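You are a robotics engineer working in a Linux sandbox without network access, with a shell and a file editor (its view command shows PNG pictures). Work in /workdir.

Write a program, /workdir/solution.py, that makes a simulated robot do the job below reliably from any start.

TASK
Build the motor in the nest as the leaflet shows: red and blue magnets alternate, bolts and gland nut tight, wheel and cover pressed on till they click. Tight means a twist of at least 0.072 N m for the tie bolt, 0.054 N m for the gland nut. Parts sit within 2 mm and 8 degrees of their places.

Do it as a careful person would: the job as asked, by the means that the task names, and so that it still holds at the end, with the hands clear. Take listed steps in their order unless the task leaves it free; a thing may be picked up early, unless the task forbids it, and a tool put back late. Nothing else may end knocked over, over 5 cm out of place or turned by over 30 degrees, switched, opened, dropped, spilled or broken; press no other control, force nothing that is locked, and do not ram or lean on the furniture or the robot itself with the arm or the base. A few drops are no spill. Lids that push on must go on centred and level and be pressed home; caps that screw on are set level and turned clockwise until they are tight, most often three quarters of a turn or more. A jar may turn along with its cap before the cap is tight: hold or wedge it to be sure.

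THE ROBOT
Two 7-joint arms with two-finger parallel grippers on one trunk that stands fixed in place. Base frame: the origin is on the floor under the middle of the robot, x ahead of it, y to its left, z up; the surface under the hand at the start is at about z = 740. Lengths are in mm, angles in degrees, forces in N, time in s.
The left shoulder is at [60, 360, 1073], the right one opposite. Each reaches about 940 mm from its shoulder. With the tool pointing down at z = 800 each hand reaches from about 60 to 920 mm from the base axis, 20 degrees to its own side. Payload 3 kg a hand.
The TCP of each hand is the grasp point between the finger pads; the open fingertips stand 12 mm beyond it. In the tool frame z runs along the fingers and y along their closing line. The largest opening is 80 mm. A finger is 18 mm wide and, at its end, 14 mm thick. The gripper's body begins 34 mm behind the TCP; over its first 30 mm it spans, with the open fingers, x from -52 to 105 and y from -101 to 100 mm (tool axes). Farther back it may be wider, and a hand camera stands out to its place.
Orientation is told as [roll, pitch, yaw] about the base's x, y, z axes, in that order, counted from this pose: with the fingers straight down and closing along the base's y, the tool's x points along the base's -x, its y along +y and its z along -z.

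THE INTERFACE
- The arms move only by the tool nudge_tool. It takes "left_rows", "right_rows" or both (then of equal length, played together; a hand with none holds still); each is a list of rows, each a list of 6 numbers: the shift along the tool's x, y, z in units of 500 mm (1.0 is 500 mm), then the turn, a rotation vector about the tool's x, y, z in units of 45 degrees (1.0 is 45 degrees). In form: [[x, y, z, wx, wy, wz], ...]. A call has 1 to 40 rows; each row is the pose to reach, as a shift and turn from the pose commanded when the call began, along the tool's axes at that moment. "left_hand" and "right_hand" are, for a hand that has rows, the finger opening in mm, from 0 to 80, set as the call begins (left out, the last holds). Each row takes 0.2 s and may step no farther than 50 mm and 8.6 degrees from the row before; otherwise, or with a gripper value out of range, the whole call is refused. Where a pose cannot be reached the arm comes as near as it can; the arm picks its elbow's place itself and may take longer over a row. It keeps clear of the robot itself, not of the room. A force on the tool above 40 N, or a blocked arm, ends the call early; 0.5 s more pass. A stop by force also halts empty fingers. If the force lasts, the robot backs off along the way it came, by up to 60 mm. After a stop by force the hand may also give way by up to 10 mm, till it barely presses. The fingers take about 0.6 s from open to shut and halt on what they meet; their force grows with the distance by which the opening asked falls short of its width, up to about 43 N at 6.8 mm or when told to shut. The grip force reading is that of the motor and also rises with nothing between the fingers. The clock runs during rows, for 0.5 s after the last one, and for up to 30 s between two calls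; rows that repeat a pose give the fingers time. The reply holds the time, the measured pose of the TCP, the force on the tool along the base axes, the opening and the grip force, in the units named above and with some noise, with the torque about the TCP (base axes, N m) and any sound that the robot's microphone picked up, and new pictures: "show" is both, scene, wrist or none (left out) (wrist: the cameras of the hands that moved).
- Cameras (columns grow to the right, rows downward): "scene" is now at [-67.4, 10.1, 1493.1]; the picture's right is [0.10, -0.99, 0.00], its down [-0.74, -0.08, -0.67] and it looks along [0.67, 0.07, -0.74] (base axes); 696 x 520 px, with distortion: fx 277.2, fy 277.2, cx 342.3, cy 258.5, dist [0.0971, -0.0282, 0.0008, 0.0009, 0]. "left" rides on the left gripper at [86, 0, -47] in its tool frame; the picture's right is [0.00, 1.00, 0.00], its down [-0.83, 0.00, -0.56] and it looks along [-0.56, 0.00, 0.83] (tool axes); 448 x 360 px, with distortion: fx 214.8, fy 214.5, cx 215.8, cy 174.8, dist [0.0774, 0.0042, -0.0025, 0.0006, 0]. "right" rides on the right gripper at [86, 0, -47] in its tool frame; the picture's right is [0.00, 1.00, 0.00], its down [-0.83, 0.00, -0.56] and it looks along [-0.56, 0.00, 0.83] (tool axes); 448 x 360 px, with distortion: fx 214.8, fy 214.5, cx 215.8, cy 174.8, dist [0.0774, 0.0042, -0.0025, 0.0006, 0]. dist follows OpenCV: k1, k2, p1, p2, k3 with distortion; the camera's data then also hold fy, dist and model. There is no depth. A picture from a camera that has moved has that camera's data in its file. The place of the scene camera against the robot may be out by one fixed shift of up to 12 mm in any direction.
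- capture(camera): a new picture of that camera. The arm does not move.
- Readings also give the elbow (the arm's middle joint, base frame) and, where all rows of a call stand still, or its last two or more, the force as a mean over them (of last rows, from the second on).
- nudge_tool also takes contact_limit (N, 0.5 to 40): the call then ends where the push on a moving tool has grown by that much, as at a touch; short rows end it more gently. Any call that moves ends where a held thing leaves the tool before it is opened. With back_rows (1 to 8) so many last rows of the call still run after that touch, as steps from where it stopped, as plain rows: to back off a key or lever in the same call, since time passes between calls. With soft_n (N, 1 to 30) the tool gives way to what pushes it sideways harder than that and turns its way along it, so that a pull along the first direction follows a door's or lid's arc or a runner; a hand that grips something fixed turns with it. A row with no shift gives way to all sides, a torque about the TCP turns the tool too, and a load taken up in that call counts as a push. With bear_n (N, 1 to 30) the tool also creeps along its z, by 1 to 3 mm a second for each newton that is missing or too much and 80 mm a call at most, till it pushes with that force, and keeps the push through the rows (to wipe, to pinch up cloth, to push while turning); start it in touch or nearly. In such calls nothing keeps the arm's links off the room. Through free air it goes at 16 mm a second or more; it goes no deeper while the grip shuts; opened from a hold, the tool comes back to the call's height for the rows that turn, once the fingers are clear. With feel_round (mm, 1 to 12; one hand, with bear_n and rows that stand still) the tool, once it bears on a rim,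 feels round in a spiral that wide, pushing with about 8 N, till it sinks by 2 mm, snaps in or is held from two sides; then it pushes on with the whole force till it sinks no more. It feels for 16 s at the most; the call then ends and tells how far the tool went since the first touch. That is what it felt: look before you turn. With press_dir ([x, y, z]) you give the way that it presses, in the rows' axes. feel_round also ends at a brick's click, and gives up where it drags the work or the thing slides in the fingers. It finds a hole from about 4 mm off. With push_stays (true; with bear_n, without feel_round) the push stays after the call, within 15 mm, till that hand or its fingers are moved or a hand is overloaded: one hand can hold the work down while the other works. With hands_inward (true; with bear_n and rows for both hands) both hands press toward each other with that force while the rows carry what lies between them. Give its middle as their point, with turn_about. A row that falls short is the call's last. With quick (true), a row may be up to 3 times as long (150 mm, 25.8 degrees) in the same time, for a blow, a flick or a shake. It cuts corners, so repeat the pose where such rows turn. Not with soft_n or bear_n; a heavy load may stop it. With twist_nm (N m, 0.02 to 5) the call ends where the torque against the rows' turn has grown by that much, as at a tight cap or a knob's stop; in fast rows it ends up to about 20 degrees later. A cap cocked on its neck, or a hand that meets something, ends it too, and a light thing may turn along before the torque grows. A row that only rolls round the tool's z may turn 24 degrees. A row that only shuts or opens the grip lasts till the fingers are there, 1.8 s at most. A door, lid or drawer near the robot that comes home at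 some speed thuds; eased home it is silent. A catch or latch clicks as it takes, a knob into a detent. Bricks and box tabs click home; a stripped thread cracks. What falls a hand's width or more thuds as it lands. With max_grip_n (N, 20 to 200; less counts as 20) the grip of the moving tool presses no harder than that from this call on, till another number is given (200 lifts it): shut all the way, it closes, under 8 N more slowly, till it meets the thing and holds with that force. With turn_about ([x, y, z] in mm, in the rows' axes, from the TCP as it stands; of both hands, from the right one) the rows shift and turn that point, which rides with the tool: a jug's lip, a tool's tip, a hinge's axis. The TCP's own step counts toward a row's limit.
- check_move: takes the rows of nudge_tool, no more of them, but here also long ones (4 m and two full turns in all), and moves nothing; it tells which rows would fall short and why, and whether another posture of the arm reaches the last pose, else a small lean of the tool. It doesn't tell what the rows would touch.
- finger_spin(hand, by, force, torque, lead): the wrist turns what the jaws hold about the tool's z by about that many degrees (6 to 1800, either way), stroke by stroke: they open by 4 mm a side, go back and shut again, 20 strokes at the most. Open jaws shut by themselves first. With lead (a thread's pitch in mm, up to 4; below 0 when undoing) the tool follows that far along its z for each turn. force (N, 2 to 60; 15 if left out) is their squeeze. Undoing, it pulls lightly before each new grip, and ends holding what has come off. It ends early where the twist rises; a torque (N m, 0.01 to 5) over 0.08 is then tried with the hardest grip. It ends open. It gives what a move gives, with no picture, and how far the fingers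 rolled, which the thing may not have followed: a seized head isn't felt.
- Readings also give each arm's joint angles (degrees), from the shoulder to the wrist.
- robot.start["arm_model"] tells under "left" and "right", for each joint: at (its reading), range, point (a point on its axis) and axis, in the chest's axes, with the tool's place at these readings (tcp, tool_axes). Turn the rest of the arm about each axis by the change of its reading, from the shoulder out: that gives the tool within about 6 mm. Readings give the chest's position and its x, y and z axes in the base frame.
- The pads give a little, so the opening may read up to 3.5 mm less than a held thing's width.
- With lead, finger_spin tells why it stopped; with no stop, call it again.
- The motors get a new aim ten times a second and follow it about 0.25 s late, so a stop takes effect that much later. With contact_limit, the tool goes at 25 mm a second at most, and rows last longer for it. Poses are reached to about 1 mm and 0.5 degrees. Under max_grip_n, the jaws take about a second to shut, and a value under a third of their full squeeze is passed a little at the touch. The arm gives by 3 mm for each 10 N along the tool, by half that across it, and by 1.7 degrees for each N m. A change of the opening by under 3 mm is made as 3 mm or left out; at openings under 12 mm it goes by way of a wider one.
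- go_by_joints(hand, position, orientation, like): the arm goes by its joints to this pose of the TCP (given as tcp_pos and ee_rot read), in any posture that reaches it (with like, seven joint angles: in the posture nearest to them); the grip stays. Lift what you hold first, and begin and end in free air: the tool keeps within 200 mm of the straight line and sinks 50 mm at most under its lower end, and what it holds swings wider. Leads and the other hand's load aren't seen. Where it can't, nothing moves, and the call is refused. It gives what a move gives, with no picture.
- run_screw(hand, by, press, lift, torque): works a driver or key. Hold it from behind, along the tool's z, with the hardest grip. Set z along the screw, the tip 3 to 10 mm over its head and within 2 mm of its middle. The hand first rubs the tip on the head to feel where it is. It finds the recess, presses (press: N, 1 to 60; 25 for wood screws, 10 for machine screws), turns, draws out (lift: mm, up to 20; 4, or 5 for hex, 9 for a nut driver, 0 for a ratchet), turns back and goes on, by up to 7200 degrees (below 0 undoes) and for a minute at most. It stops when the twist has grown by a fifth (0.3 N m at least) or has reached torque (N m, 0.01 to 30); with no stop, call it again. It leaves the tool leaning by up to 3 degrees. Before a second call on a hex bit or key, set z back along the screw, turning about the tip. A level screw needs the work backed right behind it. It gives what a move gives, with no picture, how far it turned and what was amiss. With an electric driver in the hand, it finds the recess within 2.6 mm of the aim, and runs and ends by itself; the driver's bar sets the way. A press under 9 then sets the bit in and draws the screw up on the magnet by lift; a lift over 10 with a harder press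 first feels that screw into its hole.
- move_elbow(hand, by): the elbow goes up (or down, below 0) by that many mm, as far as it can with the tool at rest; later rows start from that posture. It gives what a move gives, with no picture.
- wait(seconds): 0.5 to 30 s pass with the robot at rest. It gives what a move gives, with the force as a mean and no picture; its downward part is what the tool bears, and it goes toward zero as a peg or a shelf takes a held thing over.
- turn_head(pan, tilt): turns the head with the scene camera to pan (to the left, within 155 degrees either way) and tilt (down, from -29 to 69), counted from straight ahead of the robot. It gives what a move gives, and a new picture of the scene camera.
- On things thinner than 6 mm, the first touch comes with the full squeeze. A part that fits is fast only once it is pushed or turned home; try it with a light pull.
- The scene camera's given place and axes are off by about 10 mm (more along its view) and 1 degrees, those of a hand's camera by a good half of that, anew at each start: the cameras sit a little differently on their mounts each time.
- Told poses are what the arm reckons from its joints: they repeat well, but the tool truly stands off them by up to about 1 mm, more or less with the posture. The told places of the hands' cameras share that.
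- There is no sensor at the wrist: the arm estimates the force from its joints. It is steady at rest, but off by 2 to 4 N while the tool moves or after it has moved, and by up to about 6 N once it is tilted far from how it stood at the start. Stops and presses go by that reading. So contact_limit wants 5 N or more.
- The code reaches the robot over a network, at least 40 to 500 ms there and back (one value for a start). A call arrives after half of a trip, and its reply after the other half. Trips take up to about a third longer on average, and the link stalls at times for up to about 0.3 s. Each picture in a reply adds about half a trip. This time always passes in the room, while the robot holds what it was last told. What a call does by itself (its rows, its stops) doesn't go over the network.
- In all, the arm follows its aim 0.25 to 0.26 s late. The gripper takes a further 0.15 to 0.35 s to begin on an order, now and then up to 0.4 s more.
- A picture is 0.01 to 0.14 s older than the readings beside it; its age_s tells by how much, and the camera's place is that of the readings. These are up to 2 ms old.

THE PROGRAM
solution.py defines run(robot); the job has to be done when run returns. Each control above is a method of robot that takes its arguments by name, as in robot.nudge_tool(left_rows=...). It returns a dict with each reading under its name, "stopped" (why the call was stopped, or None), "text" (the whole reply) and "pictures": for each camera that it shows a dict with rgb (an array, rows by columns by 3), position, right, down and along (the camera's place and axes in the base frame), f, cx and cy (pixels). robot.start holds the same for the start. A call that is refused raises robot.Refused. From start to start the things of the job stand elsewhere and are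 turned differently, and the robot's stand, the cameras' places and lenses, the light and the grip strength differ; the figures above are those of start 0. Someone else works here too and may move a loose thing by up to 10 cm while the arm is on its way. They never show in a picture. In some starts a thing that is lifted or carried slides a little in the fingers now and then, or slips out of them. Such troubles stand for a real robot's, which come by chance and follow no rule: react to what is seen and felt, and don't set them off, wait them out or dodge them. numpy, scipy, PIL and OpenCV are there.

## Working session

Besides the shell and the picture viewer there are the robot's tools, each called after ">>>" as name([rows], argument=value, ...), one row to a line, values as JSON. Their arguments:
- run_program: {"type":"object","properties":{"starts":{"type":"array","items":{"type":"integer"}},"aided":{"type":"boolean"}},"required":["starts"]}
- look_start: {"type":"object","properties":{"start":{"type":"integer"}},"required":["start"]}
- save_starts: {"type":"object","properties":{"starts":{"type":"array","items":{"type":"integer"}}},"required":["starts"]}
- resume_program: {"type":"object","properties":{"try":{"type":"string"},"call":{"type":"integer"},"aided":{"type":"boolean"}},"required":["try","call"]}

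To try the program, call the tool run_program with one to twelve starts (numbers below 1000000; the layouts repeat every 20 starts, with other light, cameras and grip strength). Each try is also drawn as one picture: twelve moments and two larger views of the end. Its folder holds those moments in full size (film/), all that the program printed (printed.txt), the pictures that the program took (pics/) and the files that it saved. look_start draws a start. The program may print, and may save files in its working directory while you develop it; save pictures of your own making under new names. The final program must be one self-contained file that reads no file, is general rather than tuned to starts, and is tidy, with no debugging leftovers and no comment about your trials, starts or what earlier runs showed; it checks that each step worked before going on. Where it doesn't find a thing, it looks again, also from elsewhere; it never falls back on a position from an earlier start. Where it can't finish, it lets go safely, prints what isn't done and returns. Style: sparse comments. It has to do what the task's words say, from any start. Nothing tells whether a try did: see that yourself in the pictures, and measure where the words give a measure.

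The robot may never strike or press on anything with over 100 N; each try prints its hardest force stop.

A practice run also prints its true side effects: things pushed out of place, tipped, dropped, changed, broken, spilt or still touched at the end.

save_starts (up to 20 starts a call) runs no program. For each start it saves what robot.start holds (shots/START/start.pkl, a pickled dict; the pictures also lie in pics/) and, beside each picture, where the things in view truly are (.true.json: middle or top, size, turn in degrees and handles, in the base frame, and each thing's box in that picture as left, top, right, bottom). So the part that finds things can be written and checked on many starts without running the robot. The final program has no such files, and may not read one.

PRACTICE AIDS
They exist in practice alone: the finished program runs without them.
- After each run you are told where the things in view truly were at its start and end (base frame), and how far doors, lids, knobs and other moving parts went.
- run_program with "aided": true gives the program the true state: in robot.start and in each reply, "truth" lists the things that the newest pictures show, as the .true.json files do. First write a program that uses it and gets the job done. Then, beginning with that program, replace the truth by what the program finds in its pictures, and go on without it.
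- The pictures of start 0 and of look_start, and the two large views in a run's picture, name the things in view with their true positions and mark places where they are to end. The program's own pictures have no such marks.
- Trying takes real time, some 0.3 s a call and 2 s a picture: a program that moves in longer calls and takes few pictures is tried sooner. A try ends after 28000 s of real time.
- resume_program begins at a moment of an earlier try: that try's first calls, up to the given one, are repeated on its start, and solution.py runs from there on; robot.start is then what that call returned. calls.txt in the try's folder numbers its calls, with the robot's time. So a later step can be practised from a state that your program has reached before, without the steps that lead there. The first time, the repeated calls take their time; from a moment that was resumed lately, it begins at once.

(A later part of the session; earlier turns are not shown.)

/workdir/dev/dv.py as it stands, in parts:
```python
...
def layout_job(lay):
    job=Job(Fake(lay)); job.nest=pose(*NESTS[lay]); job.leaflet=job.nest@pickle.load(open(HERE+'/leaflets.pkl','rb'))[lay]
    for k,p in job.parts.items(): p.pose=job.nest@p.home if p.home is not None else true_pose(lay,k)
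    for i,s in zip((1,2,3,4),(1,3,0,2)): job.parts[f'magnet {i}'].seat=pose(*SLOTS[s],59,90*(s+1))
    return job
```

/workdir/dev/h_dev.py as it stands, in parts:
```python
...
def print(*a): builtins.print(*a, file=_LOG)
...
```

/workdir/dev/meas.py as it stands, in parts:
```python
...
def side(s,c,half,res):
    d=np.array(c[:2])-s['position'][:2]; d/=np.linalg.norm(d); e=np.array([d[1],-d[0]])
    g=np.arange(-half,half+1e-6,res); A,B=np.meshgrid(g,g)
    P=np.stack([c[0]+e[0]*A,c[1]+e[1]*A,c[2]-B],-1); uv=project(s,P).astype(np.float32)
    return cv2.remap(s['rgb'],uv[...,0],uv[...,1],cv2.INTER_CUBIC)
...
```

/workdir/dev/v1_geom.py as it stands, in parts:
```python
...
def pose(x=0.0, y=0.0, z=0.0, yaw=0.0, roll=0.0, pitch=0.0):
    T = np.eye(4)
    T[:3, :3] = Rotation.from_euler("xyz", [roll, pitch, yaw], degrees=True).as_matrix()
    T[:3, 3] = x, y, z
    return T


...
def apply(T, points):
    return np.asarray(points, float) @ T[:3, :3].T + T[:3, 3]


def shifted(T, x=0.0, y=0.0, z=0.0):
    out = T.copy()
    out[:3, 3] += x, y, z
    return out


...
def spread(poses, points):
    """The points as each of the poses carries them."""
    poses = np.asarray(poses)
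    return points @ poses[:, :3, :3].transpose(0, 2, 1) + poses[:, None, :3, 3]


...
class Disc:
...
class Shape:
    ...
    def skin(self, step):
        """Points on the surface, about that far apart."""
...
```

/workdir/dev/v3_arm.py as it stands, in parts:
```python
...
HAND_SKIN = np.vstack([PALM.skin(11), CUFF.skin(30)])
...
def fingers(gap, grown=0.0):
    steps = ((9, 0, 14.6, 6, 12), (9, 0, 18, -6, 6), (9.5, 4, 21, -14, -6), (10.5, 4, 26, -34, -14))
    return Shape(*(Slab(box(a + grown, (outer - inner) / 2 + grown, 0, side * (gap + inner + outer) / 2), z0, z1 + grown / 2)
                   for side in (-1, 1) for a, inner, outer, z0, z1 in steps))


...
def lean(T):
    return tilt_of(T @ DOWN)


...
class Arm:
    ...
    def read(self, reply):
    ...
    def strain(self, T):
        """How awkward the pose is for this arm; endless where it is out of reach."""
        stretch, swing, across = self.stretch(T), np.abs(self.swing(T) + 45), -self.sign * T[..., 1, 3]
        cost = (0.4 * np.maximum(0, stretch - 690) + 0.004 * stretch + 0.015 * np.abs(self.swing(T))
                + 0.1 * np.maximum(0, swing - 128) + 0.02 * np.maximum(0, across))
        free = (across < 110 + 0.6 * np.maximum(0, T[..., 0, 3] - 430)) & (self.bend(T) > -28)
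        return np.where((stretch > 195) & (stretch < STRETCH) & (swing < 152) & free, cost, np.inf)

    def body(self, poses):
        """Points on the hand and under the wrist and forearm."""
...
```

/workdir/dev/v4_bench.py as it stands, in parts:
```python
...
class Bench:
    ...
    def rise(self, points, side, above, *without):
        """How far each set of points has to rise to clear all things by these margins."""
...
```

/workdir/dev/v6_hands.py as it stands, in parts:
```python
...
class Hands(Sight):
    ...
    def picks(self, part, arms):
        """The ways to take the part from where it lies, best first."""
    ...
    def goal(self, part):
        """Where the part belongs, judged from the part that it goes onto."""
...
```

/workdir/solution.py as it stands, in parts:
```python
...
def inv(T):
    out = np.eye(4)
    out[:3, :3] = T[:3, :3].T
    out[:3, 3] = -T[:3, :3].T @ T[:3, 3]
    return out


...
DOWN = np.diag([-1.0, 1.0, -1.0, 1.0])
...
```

View /tmp/a.png

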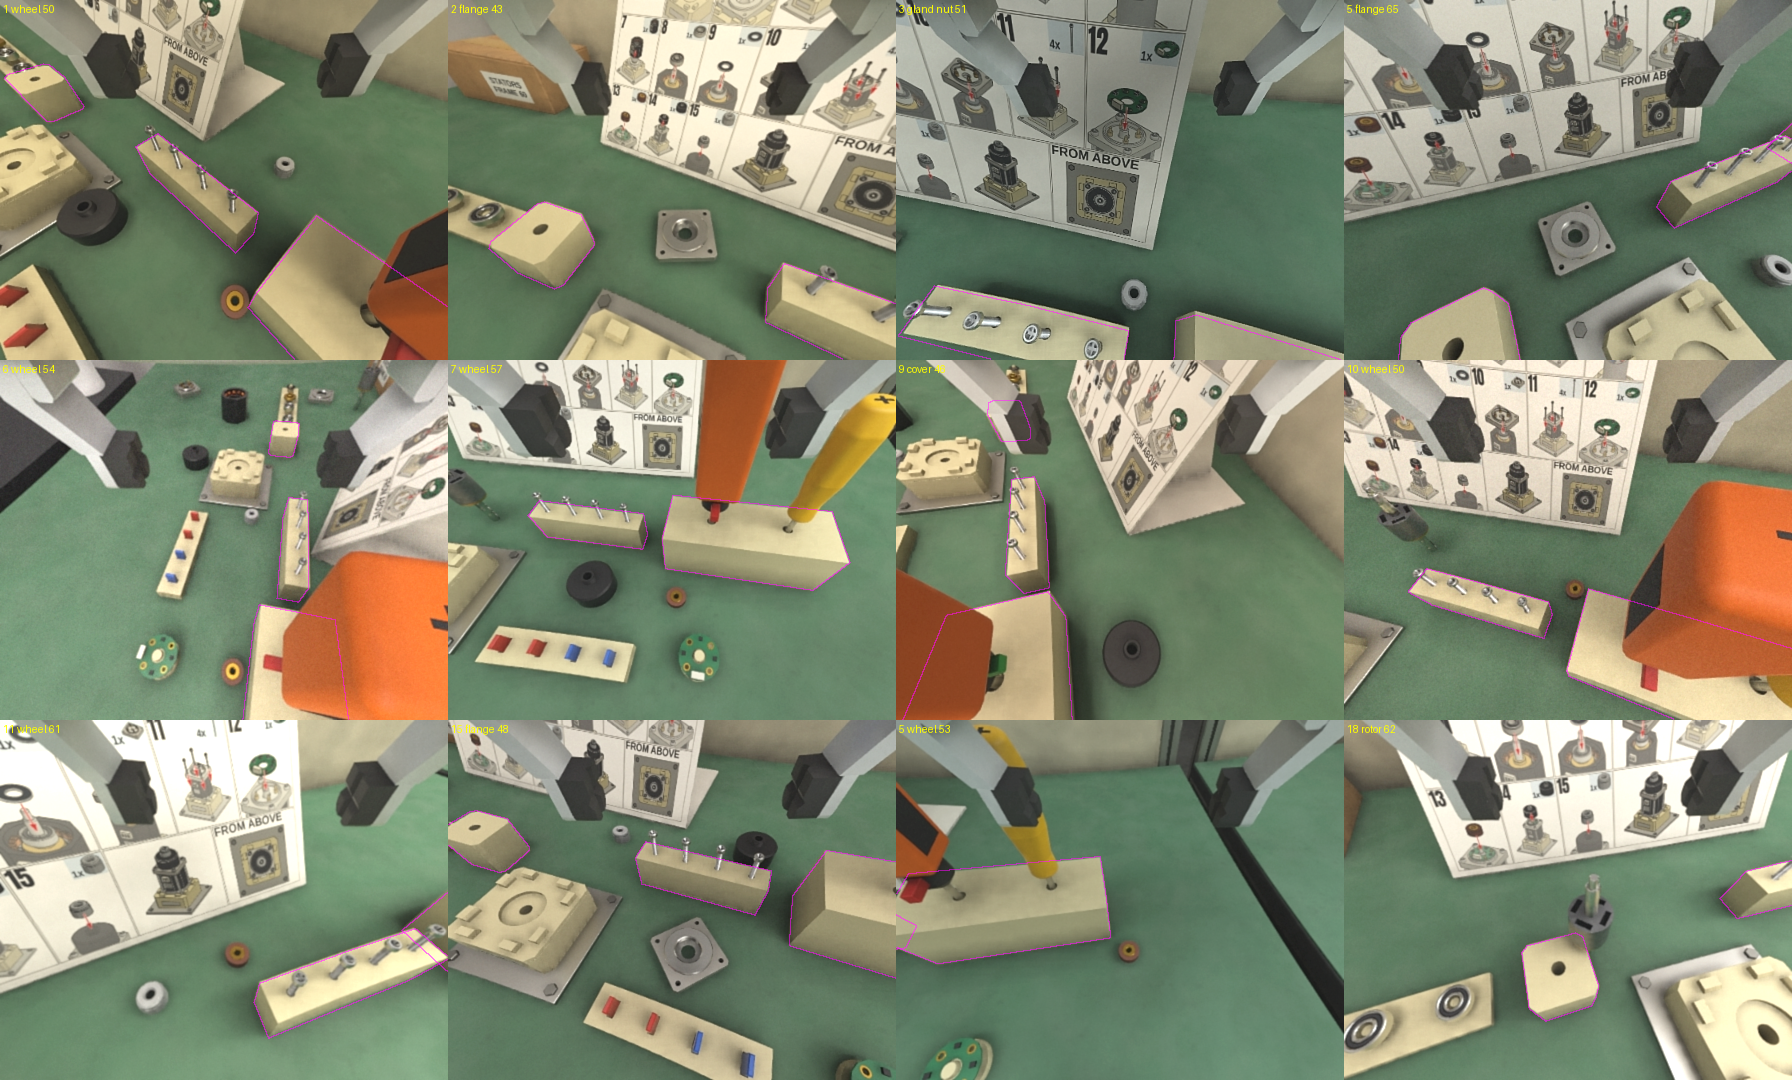

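```bash
cd /workdir/dev; cat > /tmp/s5.py <<'E'
exec(open('/workdir/dev/dv.py').read())
import sys
CASES=((1,'wheel'),(2,'flange'),(3,'gland nut'),(5,'flange'),(6,'wheel'),(7,'wheel'),(9,'cover'),(10,'wheel'),(11,'wheel'),(15,'flange'))
SIDE={'wheel':(0,9),'gland nut':(0,14),'cover':(0,21),'flange':(3,10)}
for lay,k in CASES[int(sys.argv[1])::2]:
    job=layout_job(lay); t0=time.time()
    for n,p in job.parts.items():
        if n==k: break
        if n!='driver': p.pose=job.goal(p)
    part=job.parts[k]; hold=part.holds[0]; z0,z1=SIDE[k]
    L=[]
    for jaw in hold.jaws or range(0,360,10):
      for pitch in range(-45,46,5):
        for roll in ((-5,0,5) if k=='flange' else (-20,-10,0,10,20)):
          for dx in ((-22,-11,0,11,22) if k=='flange' else (-6,-3,0,3,6)):
            R=pose(yaw=jaw)@pose(dx)@pose(roll=roll)@pose(pitch=pitch)@DOWN
            tips=np.array([(x,y,12) for x in (-9,9) for y in (-hold.width/2-17,hold.width/2+17)]); 
            for up in (0.7,)+((4,) if k in('gland nut','flange') else (2.5,) if k=='wheel' else (6,12)):
                G=shifted(R,z=up-apply(R,tips)[:,2].min())
                seg=np.array([[(x,s*hold.width/2,z) for z in np.arange(z0+.5,z1,1) for x in ((0,) if k!='flange' else (dx-3,dx,dx+3))] for s in (-1,1)]); q=apply(inv(G)@pose(yaw=jaw),seg)
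                ov=((np.abs(q[...,0])<7.5)&(q[...,2]<11.7)).sum(1).min()/(3 if k=='flange' else 1)
                if ov>=3: L.append((part.pose@G,(jaw,pitch,roll,dx,up,round(ov))))
    T=np.array([l[0] for l in L]); res=[]
    pads=fingers(round(hold.width+6)).skin(5)
    for arm in job.arms:
        ok=np.flatnonzero(np.isfinite(arm.strain(T)))
        for i in np.array_split(ok,len(ok)//800+1):
            if not len(i): continue
            i=i[job.rise(spread(T[i],pads),.6,.6,part)<=0]
            if not len(i): continue
            for m in (2,3,4,6):
                i=i[job.rise(arm.body(T[i]),m,m*.6,part)<=0]
                if not len(i): break
                res+=[(m,abs(L[j][1][2]),round(lean(T[j])),arm.side[0],L[j][1]) for j in i]
    print(lay,k,len(T),f'{time.time()-t0:.0f}s')
    for m in (2,3,4,6):
        r=sorted(x for x in res if x[0]==m)
        if r: print('   margin',m,len(r),r[:2],flush=True)
E
export OMP_NUM_THREADS=1 OPENBLAS_NUM_THREADS=1; (python3 /tmp/s5.py 0 > /tmp/o0 &  python3 /tmp/s5.py 1 > /tmp/o1; wait); cat /tmp/o0 /tmp/o1
```

```text
1 wheel 4752 2s
   margin 2 24 [(2, 0, 20, 'l', (110, 20, 0, 3, 2.5, 4)), (2, 0, 20, 'r', (110, 20, 0, 3, 2.5, 4))]
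   margin 3 18 [(3, 0, 25, 'l', (110, 25, 0, 3, 0.7, 5)), (3, 0, 25, 'l', (110, 25, 0, 3, 2.5, 3))]
   margin 4 14 [(4, 0, 25, 'l', (110, 25, 0, 6, 0.7, 4)), (4, 0, 25, 'l', (120, 25, 0, 6, 0.7, 4))]
   margin 6 4 [(6, 0, 25, 'l', (120, 25, 0, 6, 0.7, 4)), (6, 0, 25, 'r', (120, 25, 0, 6, 0.7, 4))]
3 gland nut 11448 2s
6 wheel 4752 2s
9 cover 15516 4s
   margin 2 6 [(2, 0, 5, 'r', (160, -5, 0, -6, 12, 7)), (2, 0, 5, 'r', (180, -5, 0, -3, 12, 8))]
11 wheel 4752 2s
   margin 2 28 [(2, 0, 10, 'l', (240, -10, 0, -6, 0.7, 6)), (2, 0, 10, 'l', (240, -10, 0, -6, 2.5, 4))]
   margin 3 20 [(3, 0, 10, 'l', (240, -10, 0, -6, 0.7, 6)), (3, 0, 10, 'l', (240, -10, 0, -6, 2.5, 4))]
   margin 4 13 [(4, 0, 10, 'l', (240, -10, 0, -3, 0.7, 6)), (4, 0, 10, 'l', (240, -10, 0, -3, 2.5, 4))]
   margin 6 4 [(6, 0, 10, 'l', (250, -10, 0, -6, 0.7, 6)), (6, 0, 10, 'l', (250, -10, 0, -6, 2.5, 4))]
2 flange 640 0s
   margin 2 3 [(2, 0, 25, 'r', (180, 25, 0, 11, 0.7, 6)), (2, 0, 25, 'r', (180, 25, 0, 11, 4, 3))]
   margin 3 2 [(3, 0, 25, 'r', (180, 25, 0, 11, 0.7, 6)), (3, 0, 25, 'r', (180, 25, 0, 11, 4, 3))]
   margin 4 1 [(4, 0, 25, 'r', (180, 25, 0, 11, 4, 3))]
5 flange 640 0s
   margin 2 28 [(2, 0, 0, 'l', (0, 0, 0, -22, 4, 6)), (2, 0, 0, 'l', (180, 0, 0, 22, 4, 6))]
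   margin 3 22 [(3, 0, 0, 'l', (0, 0, 0, -22, 4, 6)), (3, 0, 0, 'l', (180, 0, 0, 22, 4, 6))]
   margin 4 20 [(4, 0, 0, 'l', (0, 0, 0, -22, 4, 6)), (4, 0, 0, 'l', (180, 0, 0, 22, 4, 6))]
   margin 6 11 [(6, 0, 0, 'l', (0, 0, 0, -22, 4, 6)), (6, 0, 0, 'l', (180, 0, 0, 22, 4, 6))]
7 wheel 4752 2s
   margin 2 32 [(2, 0, 15, 'r', (130, -15, 0, -6, 0.7, 5)), (2, 0, 15, 'r', (130, -15, 0, -6, 2.5, 3))]
   margin 3 27 [(3, 0, 20, 'r', (120, -20, 0, -6, 0.7, 4)), (3, 0, 20, 'r', (130, -20, 0, -6, 0.7, 4))]
   margin 4 3 [(4, 0, 20, 'r', (120, -20, 0, -6, 0.7, 4)), (4, 0, 20, 'r', (130, -20, 0, -6, 0.7, 4))]
   margin 6 1 [(6, 0, 20, 'r', (130, -20, 0, -6, 0.7, 4))]
10 wheel 4752 2s
15 flange 640 0s
   margin 2 117 [(2, 0, 0, 'l', (0, 0, 0, 0, 4, 6)), (2, 0, 0, 'l', (0, 0, 0, 11, 4, 6))]
   margin 3 67 [(3, 0, 0, 'l', (0, 0, 0, 0, 4, 6)), (3, 0, 0, 'l', (0, 0, 0, 11, 4, 6))]
   margin 4 42 [(4, 0, 0, 'l', (270, 0, 0, 0, 4, 6)), (4, 0, 0, 'r', (270, 0, 0, 0, 4, 6))]
   margin 6 12 [(6, 0, 5, 'l', (270, -5, 0, 0, 4, 5)), (6, 0, 5, 'r', (270, -5, 0, 0, 4, 5))]
```

```bash
cd /workdir/dev; cat > /tmp/s6.py <<'E'
exec(open('/workdir/dev/dv.py').read())
import sys
CASES=((1,'wheel'),(2,'flange'),(3,'gland nut'),(5,'flange'),(6,'wheel'),(7,'wheel'),(9,'cover'),(10,'wheel'),(11,'wheel'),(15,'flange'))
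TOP={'wheel':(9.5,7),'gland nut':(15,7),'cover':(23,18),'flange':(13.5,19)}
for lay,k in CASES[int(sys.argv[1])::2]:
    job=layout_job(lay); t0=time.time()
    for n,p in job.parts.items():
        if n==k: break
        if n!='driver': p.pose=job.goal(p)
    part=job.parts[k]; z,r=TOP[k]; P0=part.pose
    L=[]
    for gap in (0,80):
      for pitch in range(-40,41,10):
        for roll in range(-30,31,10):
          R=pose(roll=roll)@pose(pitch=pitch)@DOWN
          for side in (-1,1):
            tip=np.array([(x,side*y,12) for x in (-9,9) for y in (gap/2,gap/2+14)]); q=apply(R,tip); low=q[q[:,2]<q[:,2].min()+.1].mean(0)
            if side*R[2,1]>1e-6: continue
            G=shifted(R,*-low)
            if apply(G,HAND_SKIN)[:,2].min()<-z+3: continue
            for yaw in range(0,360,15):
                for c in [(0,0)]+list(Disc(r).p[::3]):
                    L.append((pose(*P0[:2,3]+c,P0[2,3]+z,yaw)@G,(gap,pitch,roll,side,yaw,tuple(np.round(c).astype(int).tolist()))))
    T=np.array([l[0] for l in L]); gaps=np.array([l[1][0] for l in L])
    def free(arm,T,gaps,m):
        ok=np.isfinite(arm.strain(T))
        for i in np.array_split(np.flatnonzero(ok),ok.sum()//800+1):
            if len(i): ok[i]=job.rise(arm.body(T[i]),m,m*.6,part)<=0
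        for g in (0,80):
            i=np.flatnonzero(ok&(gaps==g))
            if len(i): ok[i]=job.rise(spread(T[i],fingers(g).skin(6)),2,1,part)<=0
        return ok
    start={a:np.flatnonzero(free(a,T,gaps,4)) for a in job.arms}
    print(lay,k,len(T),[len(i) for i in start.values()],f'{time.time()-t0:.0f}s'); out=[]
    for a in range(0,360,30):
        d=np.array([np.cos(np.radians(a)),np.sin(np.radians(a)),0]); alive=dict(start)
        for dist in range(10,131,10):
            part.pose=shifted(P0,*d*dist)
            if job.rise(apply(part.pose,part.shape.skin(4))[None],0,-1,part)[0]>0: break
            alive={arm:i[free(arm,pose(*d*dist)@T[i],gaps[i],4)] if len(i) else i for arm,i in alive.items()}
            n=sum(map(len,alive.values()))
            if not n: break
            if dist%20==0:
                pk=job.picks(part,job.arms)
                if pk:
                    arm,i=min(((arm,j) for arm,i in alive.items() for j in i),key=lambda e:lean(T[e[1]]))
                    out.append((round(pk[0].cost),a,dist,n,arm.side[0],L[i][1]))
    for o in sorted(out)[:3]: print('    ',o)
    print('    ',len(out),f'{time.time()-t0:.0f}s',flush=True)
E
export OMP_NUM_THREADS=1 OPENBLAS_NUM_THREADS=1; (python3 /tmp/s6.py 0 > /tmp/o0 &  python3 /tmp/s6.py 1 > /tmp/o1; wait); cat /tmp/o0 /tmp/o1
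```

```text
1 wheel 21504 [63, 63] 2s
     (3, 120, 80, 19, 'l', (0, 30, 0, 1, 165, (-2, 7)))
     (3, 150, 80, 46, 'l', (0, 30, 0, 1, 165, (-2, 7)))
     (3, 180, 80, 45, 'l', (0, 30, 0, 1, 165, (-2, 7)))
     25 6s
3 gland nut 23808 [0, 40] 3s
     0 3s
6 wheel 21504 [13, 42] 2s
     (2, 120, 100, 31, 'l', (80, 20, 0, 1, 180, (0, 0)))
     (2, 120, 120, 30, 'l', (80, 20, 0, 1, 180, (0, 0)))
     (2, 150, 60, 29, 'l', (80, 20, 0, 1, 180, (0, 0)))
     24 6s
9 cover 24960 [0, 21] 2s
     (29, 270, 120, 10, 'r', (80, -10, 0, -1, 165, (15, -11)))
     1 2s
11 wheel 21504 [410, 0] 1s
     (7, 120, 80, 40, 'l', (80, 10, -10, 1, 210, (-6, -4)))
     (7, 120, 120, 2, 'l', (80, 0, -30, 1, 45, (6, -4)))
     (10, 120, 60, 69, 'l', (80, 10, -10, 1, 210, (0, 0)))
     8 6s
2 flange 23808 [18, 250] 1s
     (45, 270, 20, 93, 'r', (80, 10, 0, -1, 135, (-15, -11)))
     (45, 300, 20, 100, 'r', (80, -20, 0, 1, 15, (-15, -11)))
     2 2s
5 flange 23808 [2069, 995] 2s
     (19, 90, 40, 1129, 'l', (0, 0, 0, -1, 0, (-6, 18)))
     (19, 120, 20, 1725, 'l', (0, 0, 0, -1, 0, (-6, 18)))
     (19, 150, 20, 1597, 'l', (0, 0, 0, -1, 0, (-6, 18)))
     11 18s
7 wheel 21504 [0, 646] 2s
     (2, 120, 60, 324, 'r', (80, 0, -10, 1, 195, (-2, 7)))
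     (2, 120, 80, 262, 'r', (80, 0, -10, 1, 195, (-2, 7)))
     (2, 150, 40, 400, 'r', (80, 0, 0, 1, 330, (-2, 7)))
     23 8s
10 wheel 21504 [0, 7] 1s
     0 1s
15 flange 23808 [3725, 4877] 5s
     (19, 90, 20, 6124, 'l', (0, 0, 0, -1, 0, (0, 0)))
     (20, 90, 40, 4616, 'l', (0, 0, 0, -1, 0, (0, 0)))
     (22, 120, 20, 6394, 'l', (0, 0, 0, -1, 0, (0, 0)))
     7 47s
```

```bash
cd /workdir/runs; sed -n '/== driver/,/== hall/p' 021_start36/log.txt | cut -c1-330; sed -n '/== wheel/,$p' 023_start36/log.txt | cut -c1-300; grep -rhi -E "slipped|left the|leaves" 01[3-5]*/printed.txt 01[3-5]*/log.txt 2>/dev/null | cut -c1-250 | head -8
```

```text
== driver
   confirm v234 True 0.83 [ 0.37  0.43 -0.37  0.27 -0.32  0.32] (669.6,-355.0,744.7 y0.3 t0.4) TRUE[669, -357, 159] z92..226 y-90 t0
   confirm v235 True 0.78 [ 0.22  0.14  0.14  0.21 -0.32  2.76] (669.4,-356.2,745.2 y2.7 t0.4) TRUE[669, -357, 159] z92..226 y-90 t0
   gripped right (-0.2,-0.0,199.0 y-0.0 t180.0) lean 0 gap 42.6 j [ 21.4  19.9 -22.4 113.2  10.3  48.5  -9.4]
## state 238 t=696 driver taken
   [240 run_screw] heard: click | turned: 0.0 | stopped: the twist has grown
   screw (24.7,24.0,109.8 y31.5 t0.7) 41.9 the twist has grown
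   [242 run_screw] heard: click | turned: 0.0 | stopped: the twist has grown
   screw (-22.2,-21.6,110.0 y31.1 t0.6) 41.9 the twist has grown
   [244 run_screw] heard: click | turned: 0.0 | stopped: the twist has grown
   screw (-21.1,25.2,109.8 y31.2 t1.1) 41.9 the twist has grown
   [246 run_screw] heard: click | turned: 0.0 | stopped: the twist has grown
   screw (25.3,-22.4,109.4 y31.4 t0.6) 41.9 the twist has grown
## state 246 t=810 driven
   lowered to -0.1 (101.7,-306.5,5.2 y2.8 t0.5) force [ 1.2 -1.1 -0.7]
   inspect 0.62 [ 0.12 -0.26 -0.58  0.51  0.39 -0.  ] TRUE[24, 23, 79] z44..114 y64 t0 | base (1.1,0.6,97.2 y-90.2 t1.3)
## state 252 t=832 driver back
== hall board
== wheel
   confirm v211 True 0.75 [-0.23  0.3  -0.13  0.03  0.04  0.  ] (608.8,-395.7,739.9 y0.0 t0.1) TRUE[610, -397, 5] z0..10 y138 t0
   confirm v212 True 0.56 [-0.13  0.24 -0.19 -0.03  0.01  0.  ] (608.9,-395.8,739.8 y0.0 t0.0) TRUE[610, -397, 5] z0..10 y138 t0
   gripped right (0.7,0.0,15.6 y180.0 t150.1) lean 30 gap 22.6 j [  -7.8   38.6    3.2  137.3   -1.4  -25.5 -184.5]
   [219 move_elbow] right hand out of reach, approached as far as the arm can: row 1
   confirm v221 True 0.78 [ 0.35 -0.22 -0.15  0.1   0.01  0.  ] (450.4,-229.1,739.8 y-30.0 t0.1) TRUE[451, -230, 5] z0..10 y107 t0
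   [222 move_elbow] right hand out of reach, approached as far as the arm can: row 1
   confirm v223 True 0.69 [-0.56  0.06  0.46  0.12 -0.23  0.02] (450.5,-229.8,740.5 y-30.0 t0.3) TRUE[451, -230, 5] z0..10 y107 t0
   gripped right (-0.4,-0.4,14.0 y45.0 t179.9) lean 0 gap 23.0 j [ 72.5  33.5 -41.5 144.5  68.6  23.2 -45.7]
   in hand v227 0.71 [-0.07 -0.06 -0.16 -0.15  0.42  0.  ] load (0.1,-0.6,130.3 y-44.4 t0.6) TRUE[0, -1, 135] z130..141 y93 t0 j3 -58.1
   [229 ] row 3 (right): touch
   lowered to 1.5 (0.3,-0.6,120.5 y-44.4 t0.6) force [-1.3 -0.2  5.2]
   pressed 15 (0.8,-0.3,120.1 y-44.4 t0.3) [-2.5  0.3 15.3] False
   [232 ] heard: snap
   pressed 28 (1.6,0.1,116.3 y-44.5 t0.3) [-3.8 -1.5 27.3] False
   [234 move_elbow] right hand out of reach, approached as far as the arm can: row 1
   inspect 0.78 [-0.15  0.74  1.57  0.64  0.08 -0.02] TRUE[0, 0, 124] z119..130 y93 t0 | base (-0.3,-0.7,12.9 y90.6 t0.4)
## state 236 t=712 wheel
== cover
   confirm v237 True 0.73 [ 0.3  -0.12 -0.16 -0.03  0.07  0.  ] (451.3,-456.1,739.8 y0.0 t0.1) TRUE[451, -458, 16] z0..32 y88 t0
   confirm v238 True 0.56 [-0.81  0.38  0.77  0.01  0.26  0.04] (451.1,-456.6,740.8 y0.0 t0.3) TRUE[451, -458, 16] z0..32 y88 t0
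   gripped right (-0.3,0.1,19.3 y-15.0 t179.9) lean 0 gap 52.0 j [  5.7  21.8 -12.9 151.1  30.    9.2 -21.1]
   in hand v242 0.42 [-0.01 -0.09 -0.05 -0.05  0.99  0.  ] load (-0.4,0.2,133.0 y45.1 t1.2) TRUE[-1, 0, 148] z132..165 y133 t0 j3 -9.9
   [244 ] row 3 (right): touch
   [245 ] row 3 (right): touch
   lowered to 2.4 (0.5,0.4,112.2 y45.3 t0.3) force [1.  0.1 6.5]
   pressed 15 (1.0,0.6,112.0 y45.3 t0.4) [-0.8 -1.2 14.8] False
   [248 ] heard: snap
   pressed 28 (1.3,0.5,110.7 y45.4 t0.4) [-6.6 -4.7 27.2] False
   inspect 0.69 [ 0.32  0.2   2.25  0.29 -0.24 -0.03] TRUE[0, 1, 126] z110..143 y133 t0 | base (-0.3,0.5,97.9 y-88.7 t0.3)
## state 251 t=755 cover
== gland nut
   confirm v252 True 0.79 [-0.17  0.01 -0.27  0.11  0.01  0.  ] (322.8,-276.0,739.7 y0.0 t0.1) TRUE[323, -277, 8] z0..16 y49 t0
   [253 move_elbow] right hand out of reach, approached as far as the arm can: row 1
   confirm v254 True 0.75 [-0.21 -0.26 -0.38  0.07 -0.22  0.02] (322.8,-276.3,739.6 y0.0 t0.2) TRUE[323, -277, 8] z0..16 y49 t0
   gripped right (0.6,0.2,13.8 y15.0 t180.0) lean 0 gap 22.6 j [-87.4 -30.6 130.  162.1  97.3  23.  -65.9]
   in hand v258 0.64 [-0.08  0.06 -0.34 -0.09 -0.16  0.  ] load (-0.4,0.6,147.0 y15.1 t0.6) TRUE[0, 1, 155] z147..163 y64 t0 j3 117.7
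   [260 ] row 1 (right): touch
   lowered to 7.7 (0.3,-0.1,140.7 y15.1 t0.2) force [-1.4 -0.2  2.4]
   [261 finger_spin] fingers rolled: 1040.0 | strokes: 7
   spun (0.2,2.1,137.3 y-125.5 t0.6) [-0.9 -0.8  1.4] 35.8 None
   [262 finger_spin] fingers rolled: 22.0 | strokes: 2 | stopped: the twist at the wrist rose to the torque asked for
   spun (-0.5,0.7,137.0 y19.8 t0.7) [-0.5 -0.5  0. ] 35.7 the twist at the wrist rose to the torque asked for
   [263 move_elbow] right hand out of reach, approached as far as the arm can: row 1
   [265 move_elbow] right hand out of reach, approached as far as the arm can: row 1
   inspect 0.91 [-0.37  0.42  3.74 -0.13  0.25  0.01] TRUE[0, 0, 145] z137..153 y74 t0 | base (-0.2,0.9,110.2 y45.3 t0.3)
   [267 move_elbow] right hand out of reach, approached as far as the arm can: row 1
   [104 nudge_tool] heard: thud | stopped in row 6 (right hand): the held thing left the tool; the commanded pose is now the measured one
right arm on its way: stopped in row 6 (right hand): the held thing left the tool; the commanded pose is now the measured one
   [128 nudge_tool] heard: thud | hardest press of base, trunk or arm so far: 59 N | stopped in row 9 (left hand): the held thing left the tool; the commanded pose is now the measured one
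left arm on its way: stopped in row 9 (left hand): the held thing left the tool; the commanded pose is now the measured one
   [44 nudge_tool] stopped in row 6 (left hand): the held thing left the tool; the commanded pose is now the measured one
left arm on its way: stopped in row 6 (left hand): the held thing left the tool; the commanded pose is now the measured one
   [64 nudge_tool] stopped in row 4 (right hand): the held thing left the tool; the commanded pose is now the measured one
   [228 nudge_tool] stopped in row 7 (right hand): the held thing left the tool; the commanded pose is now the measured one
```

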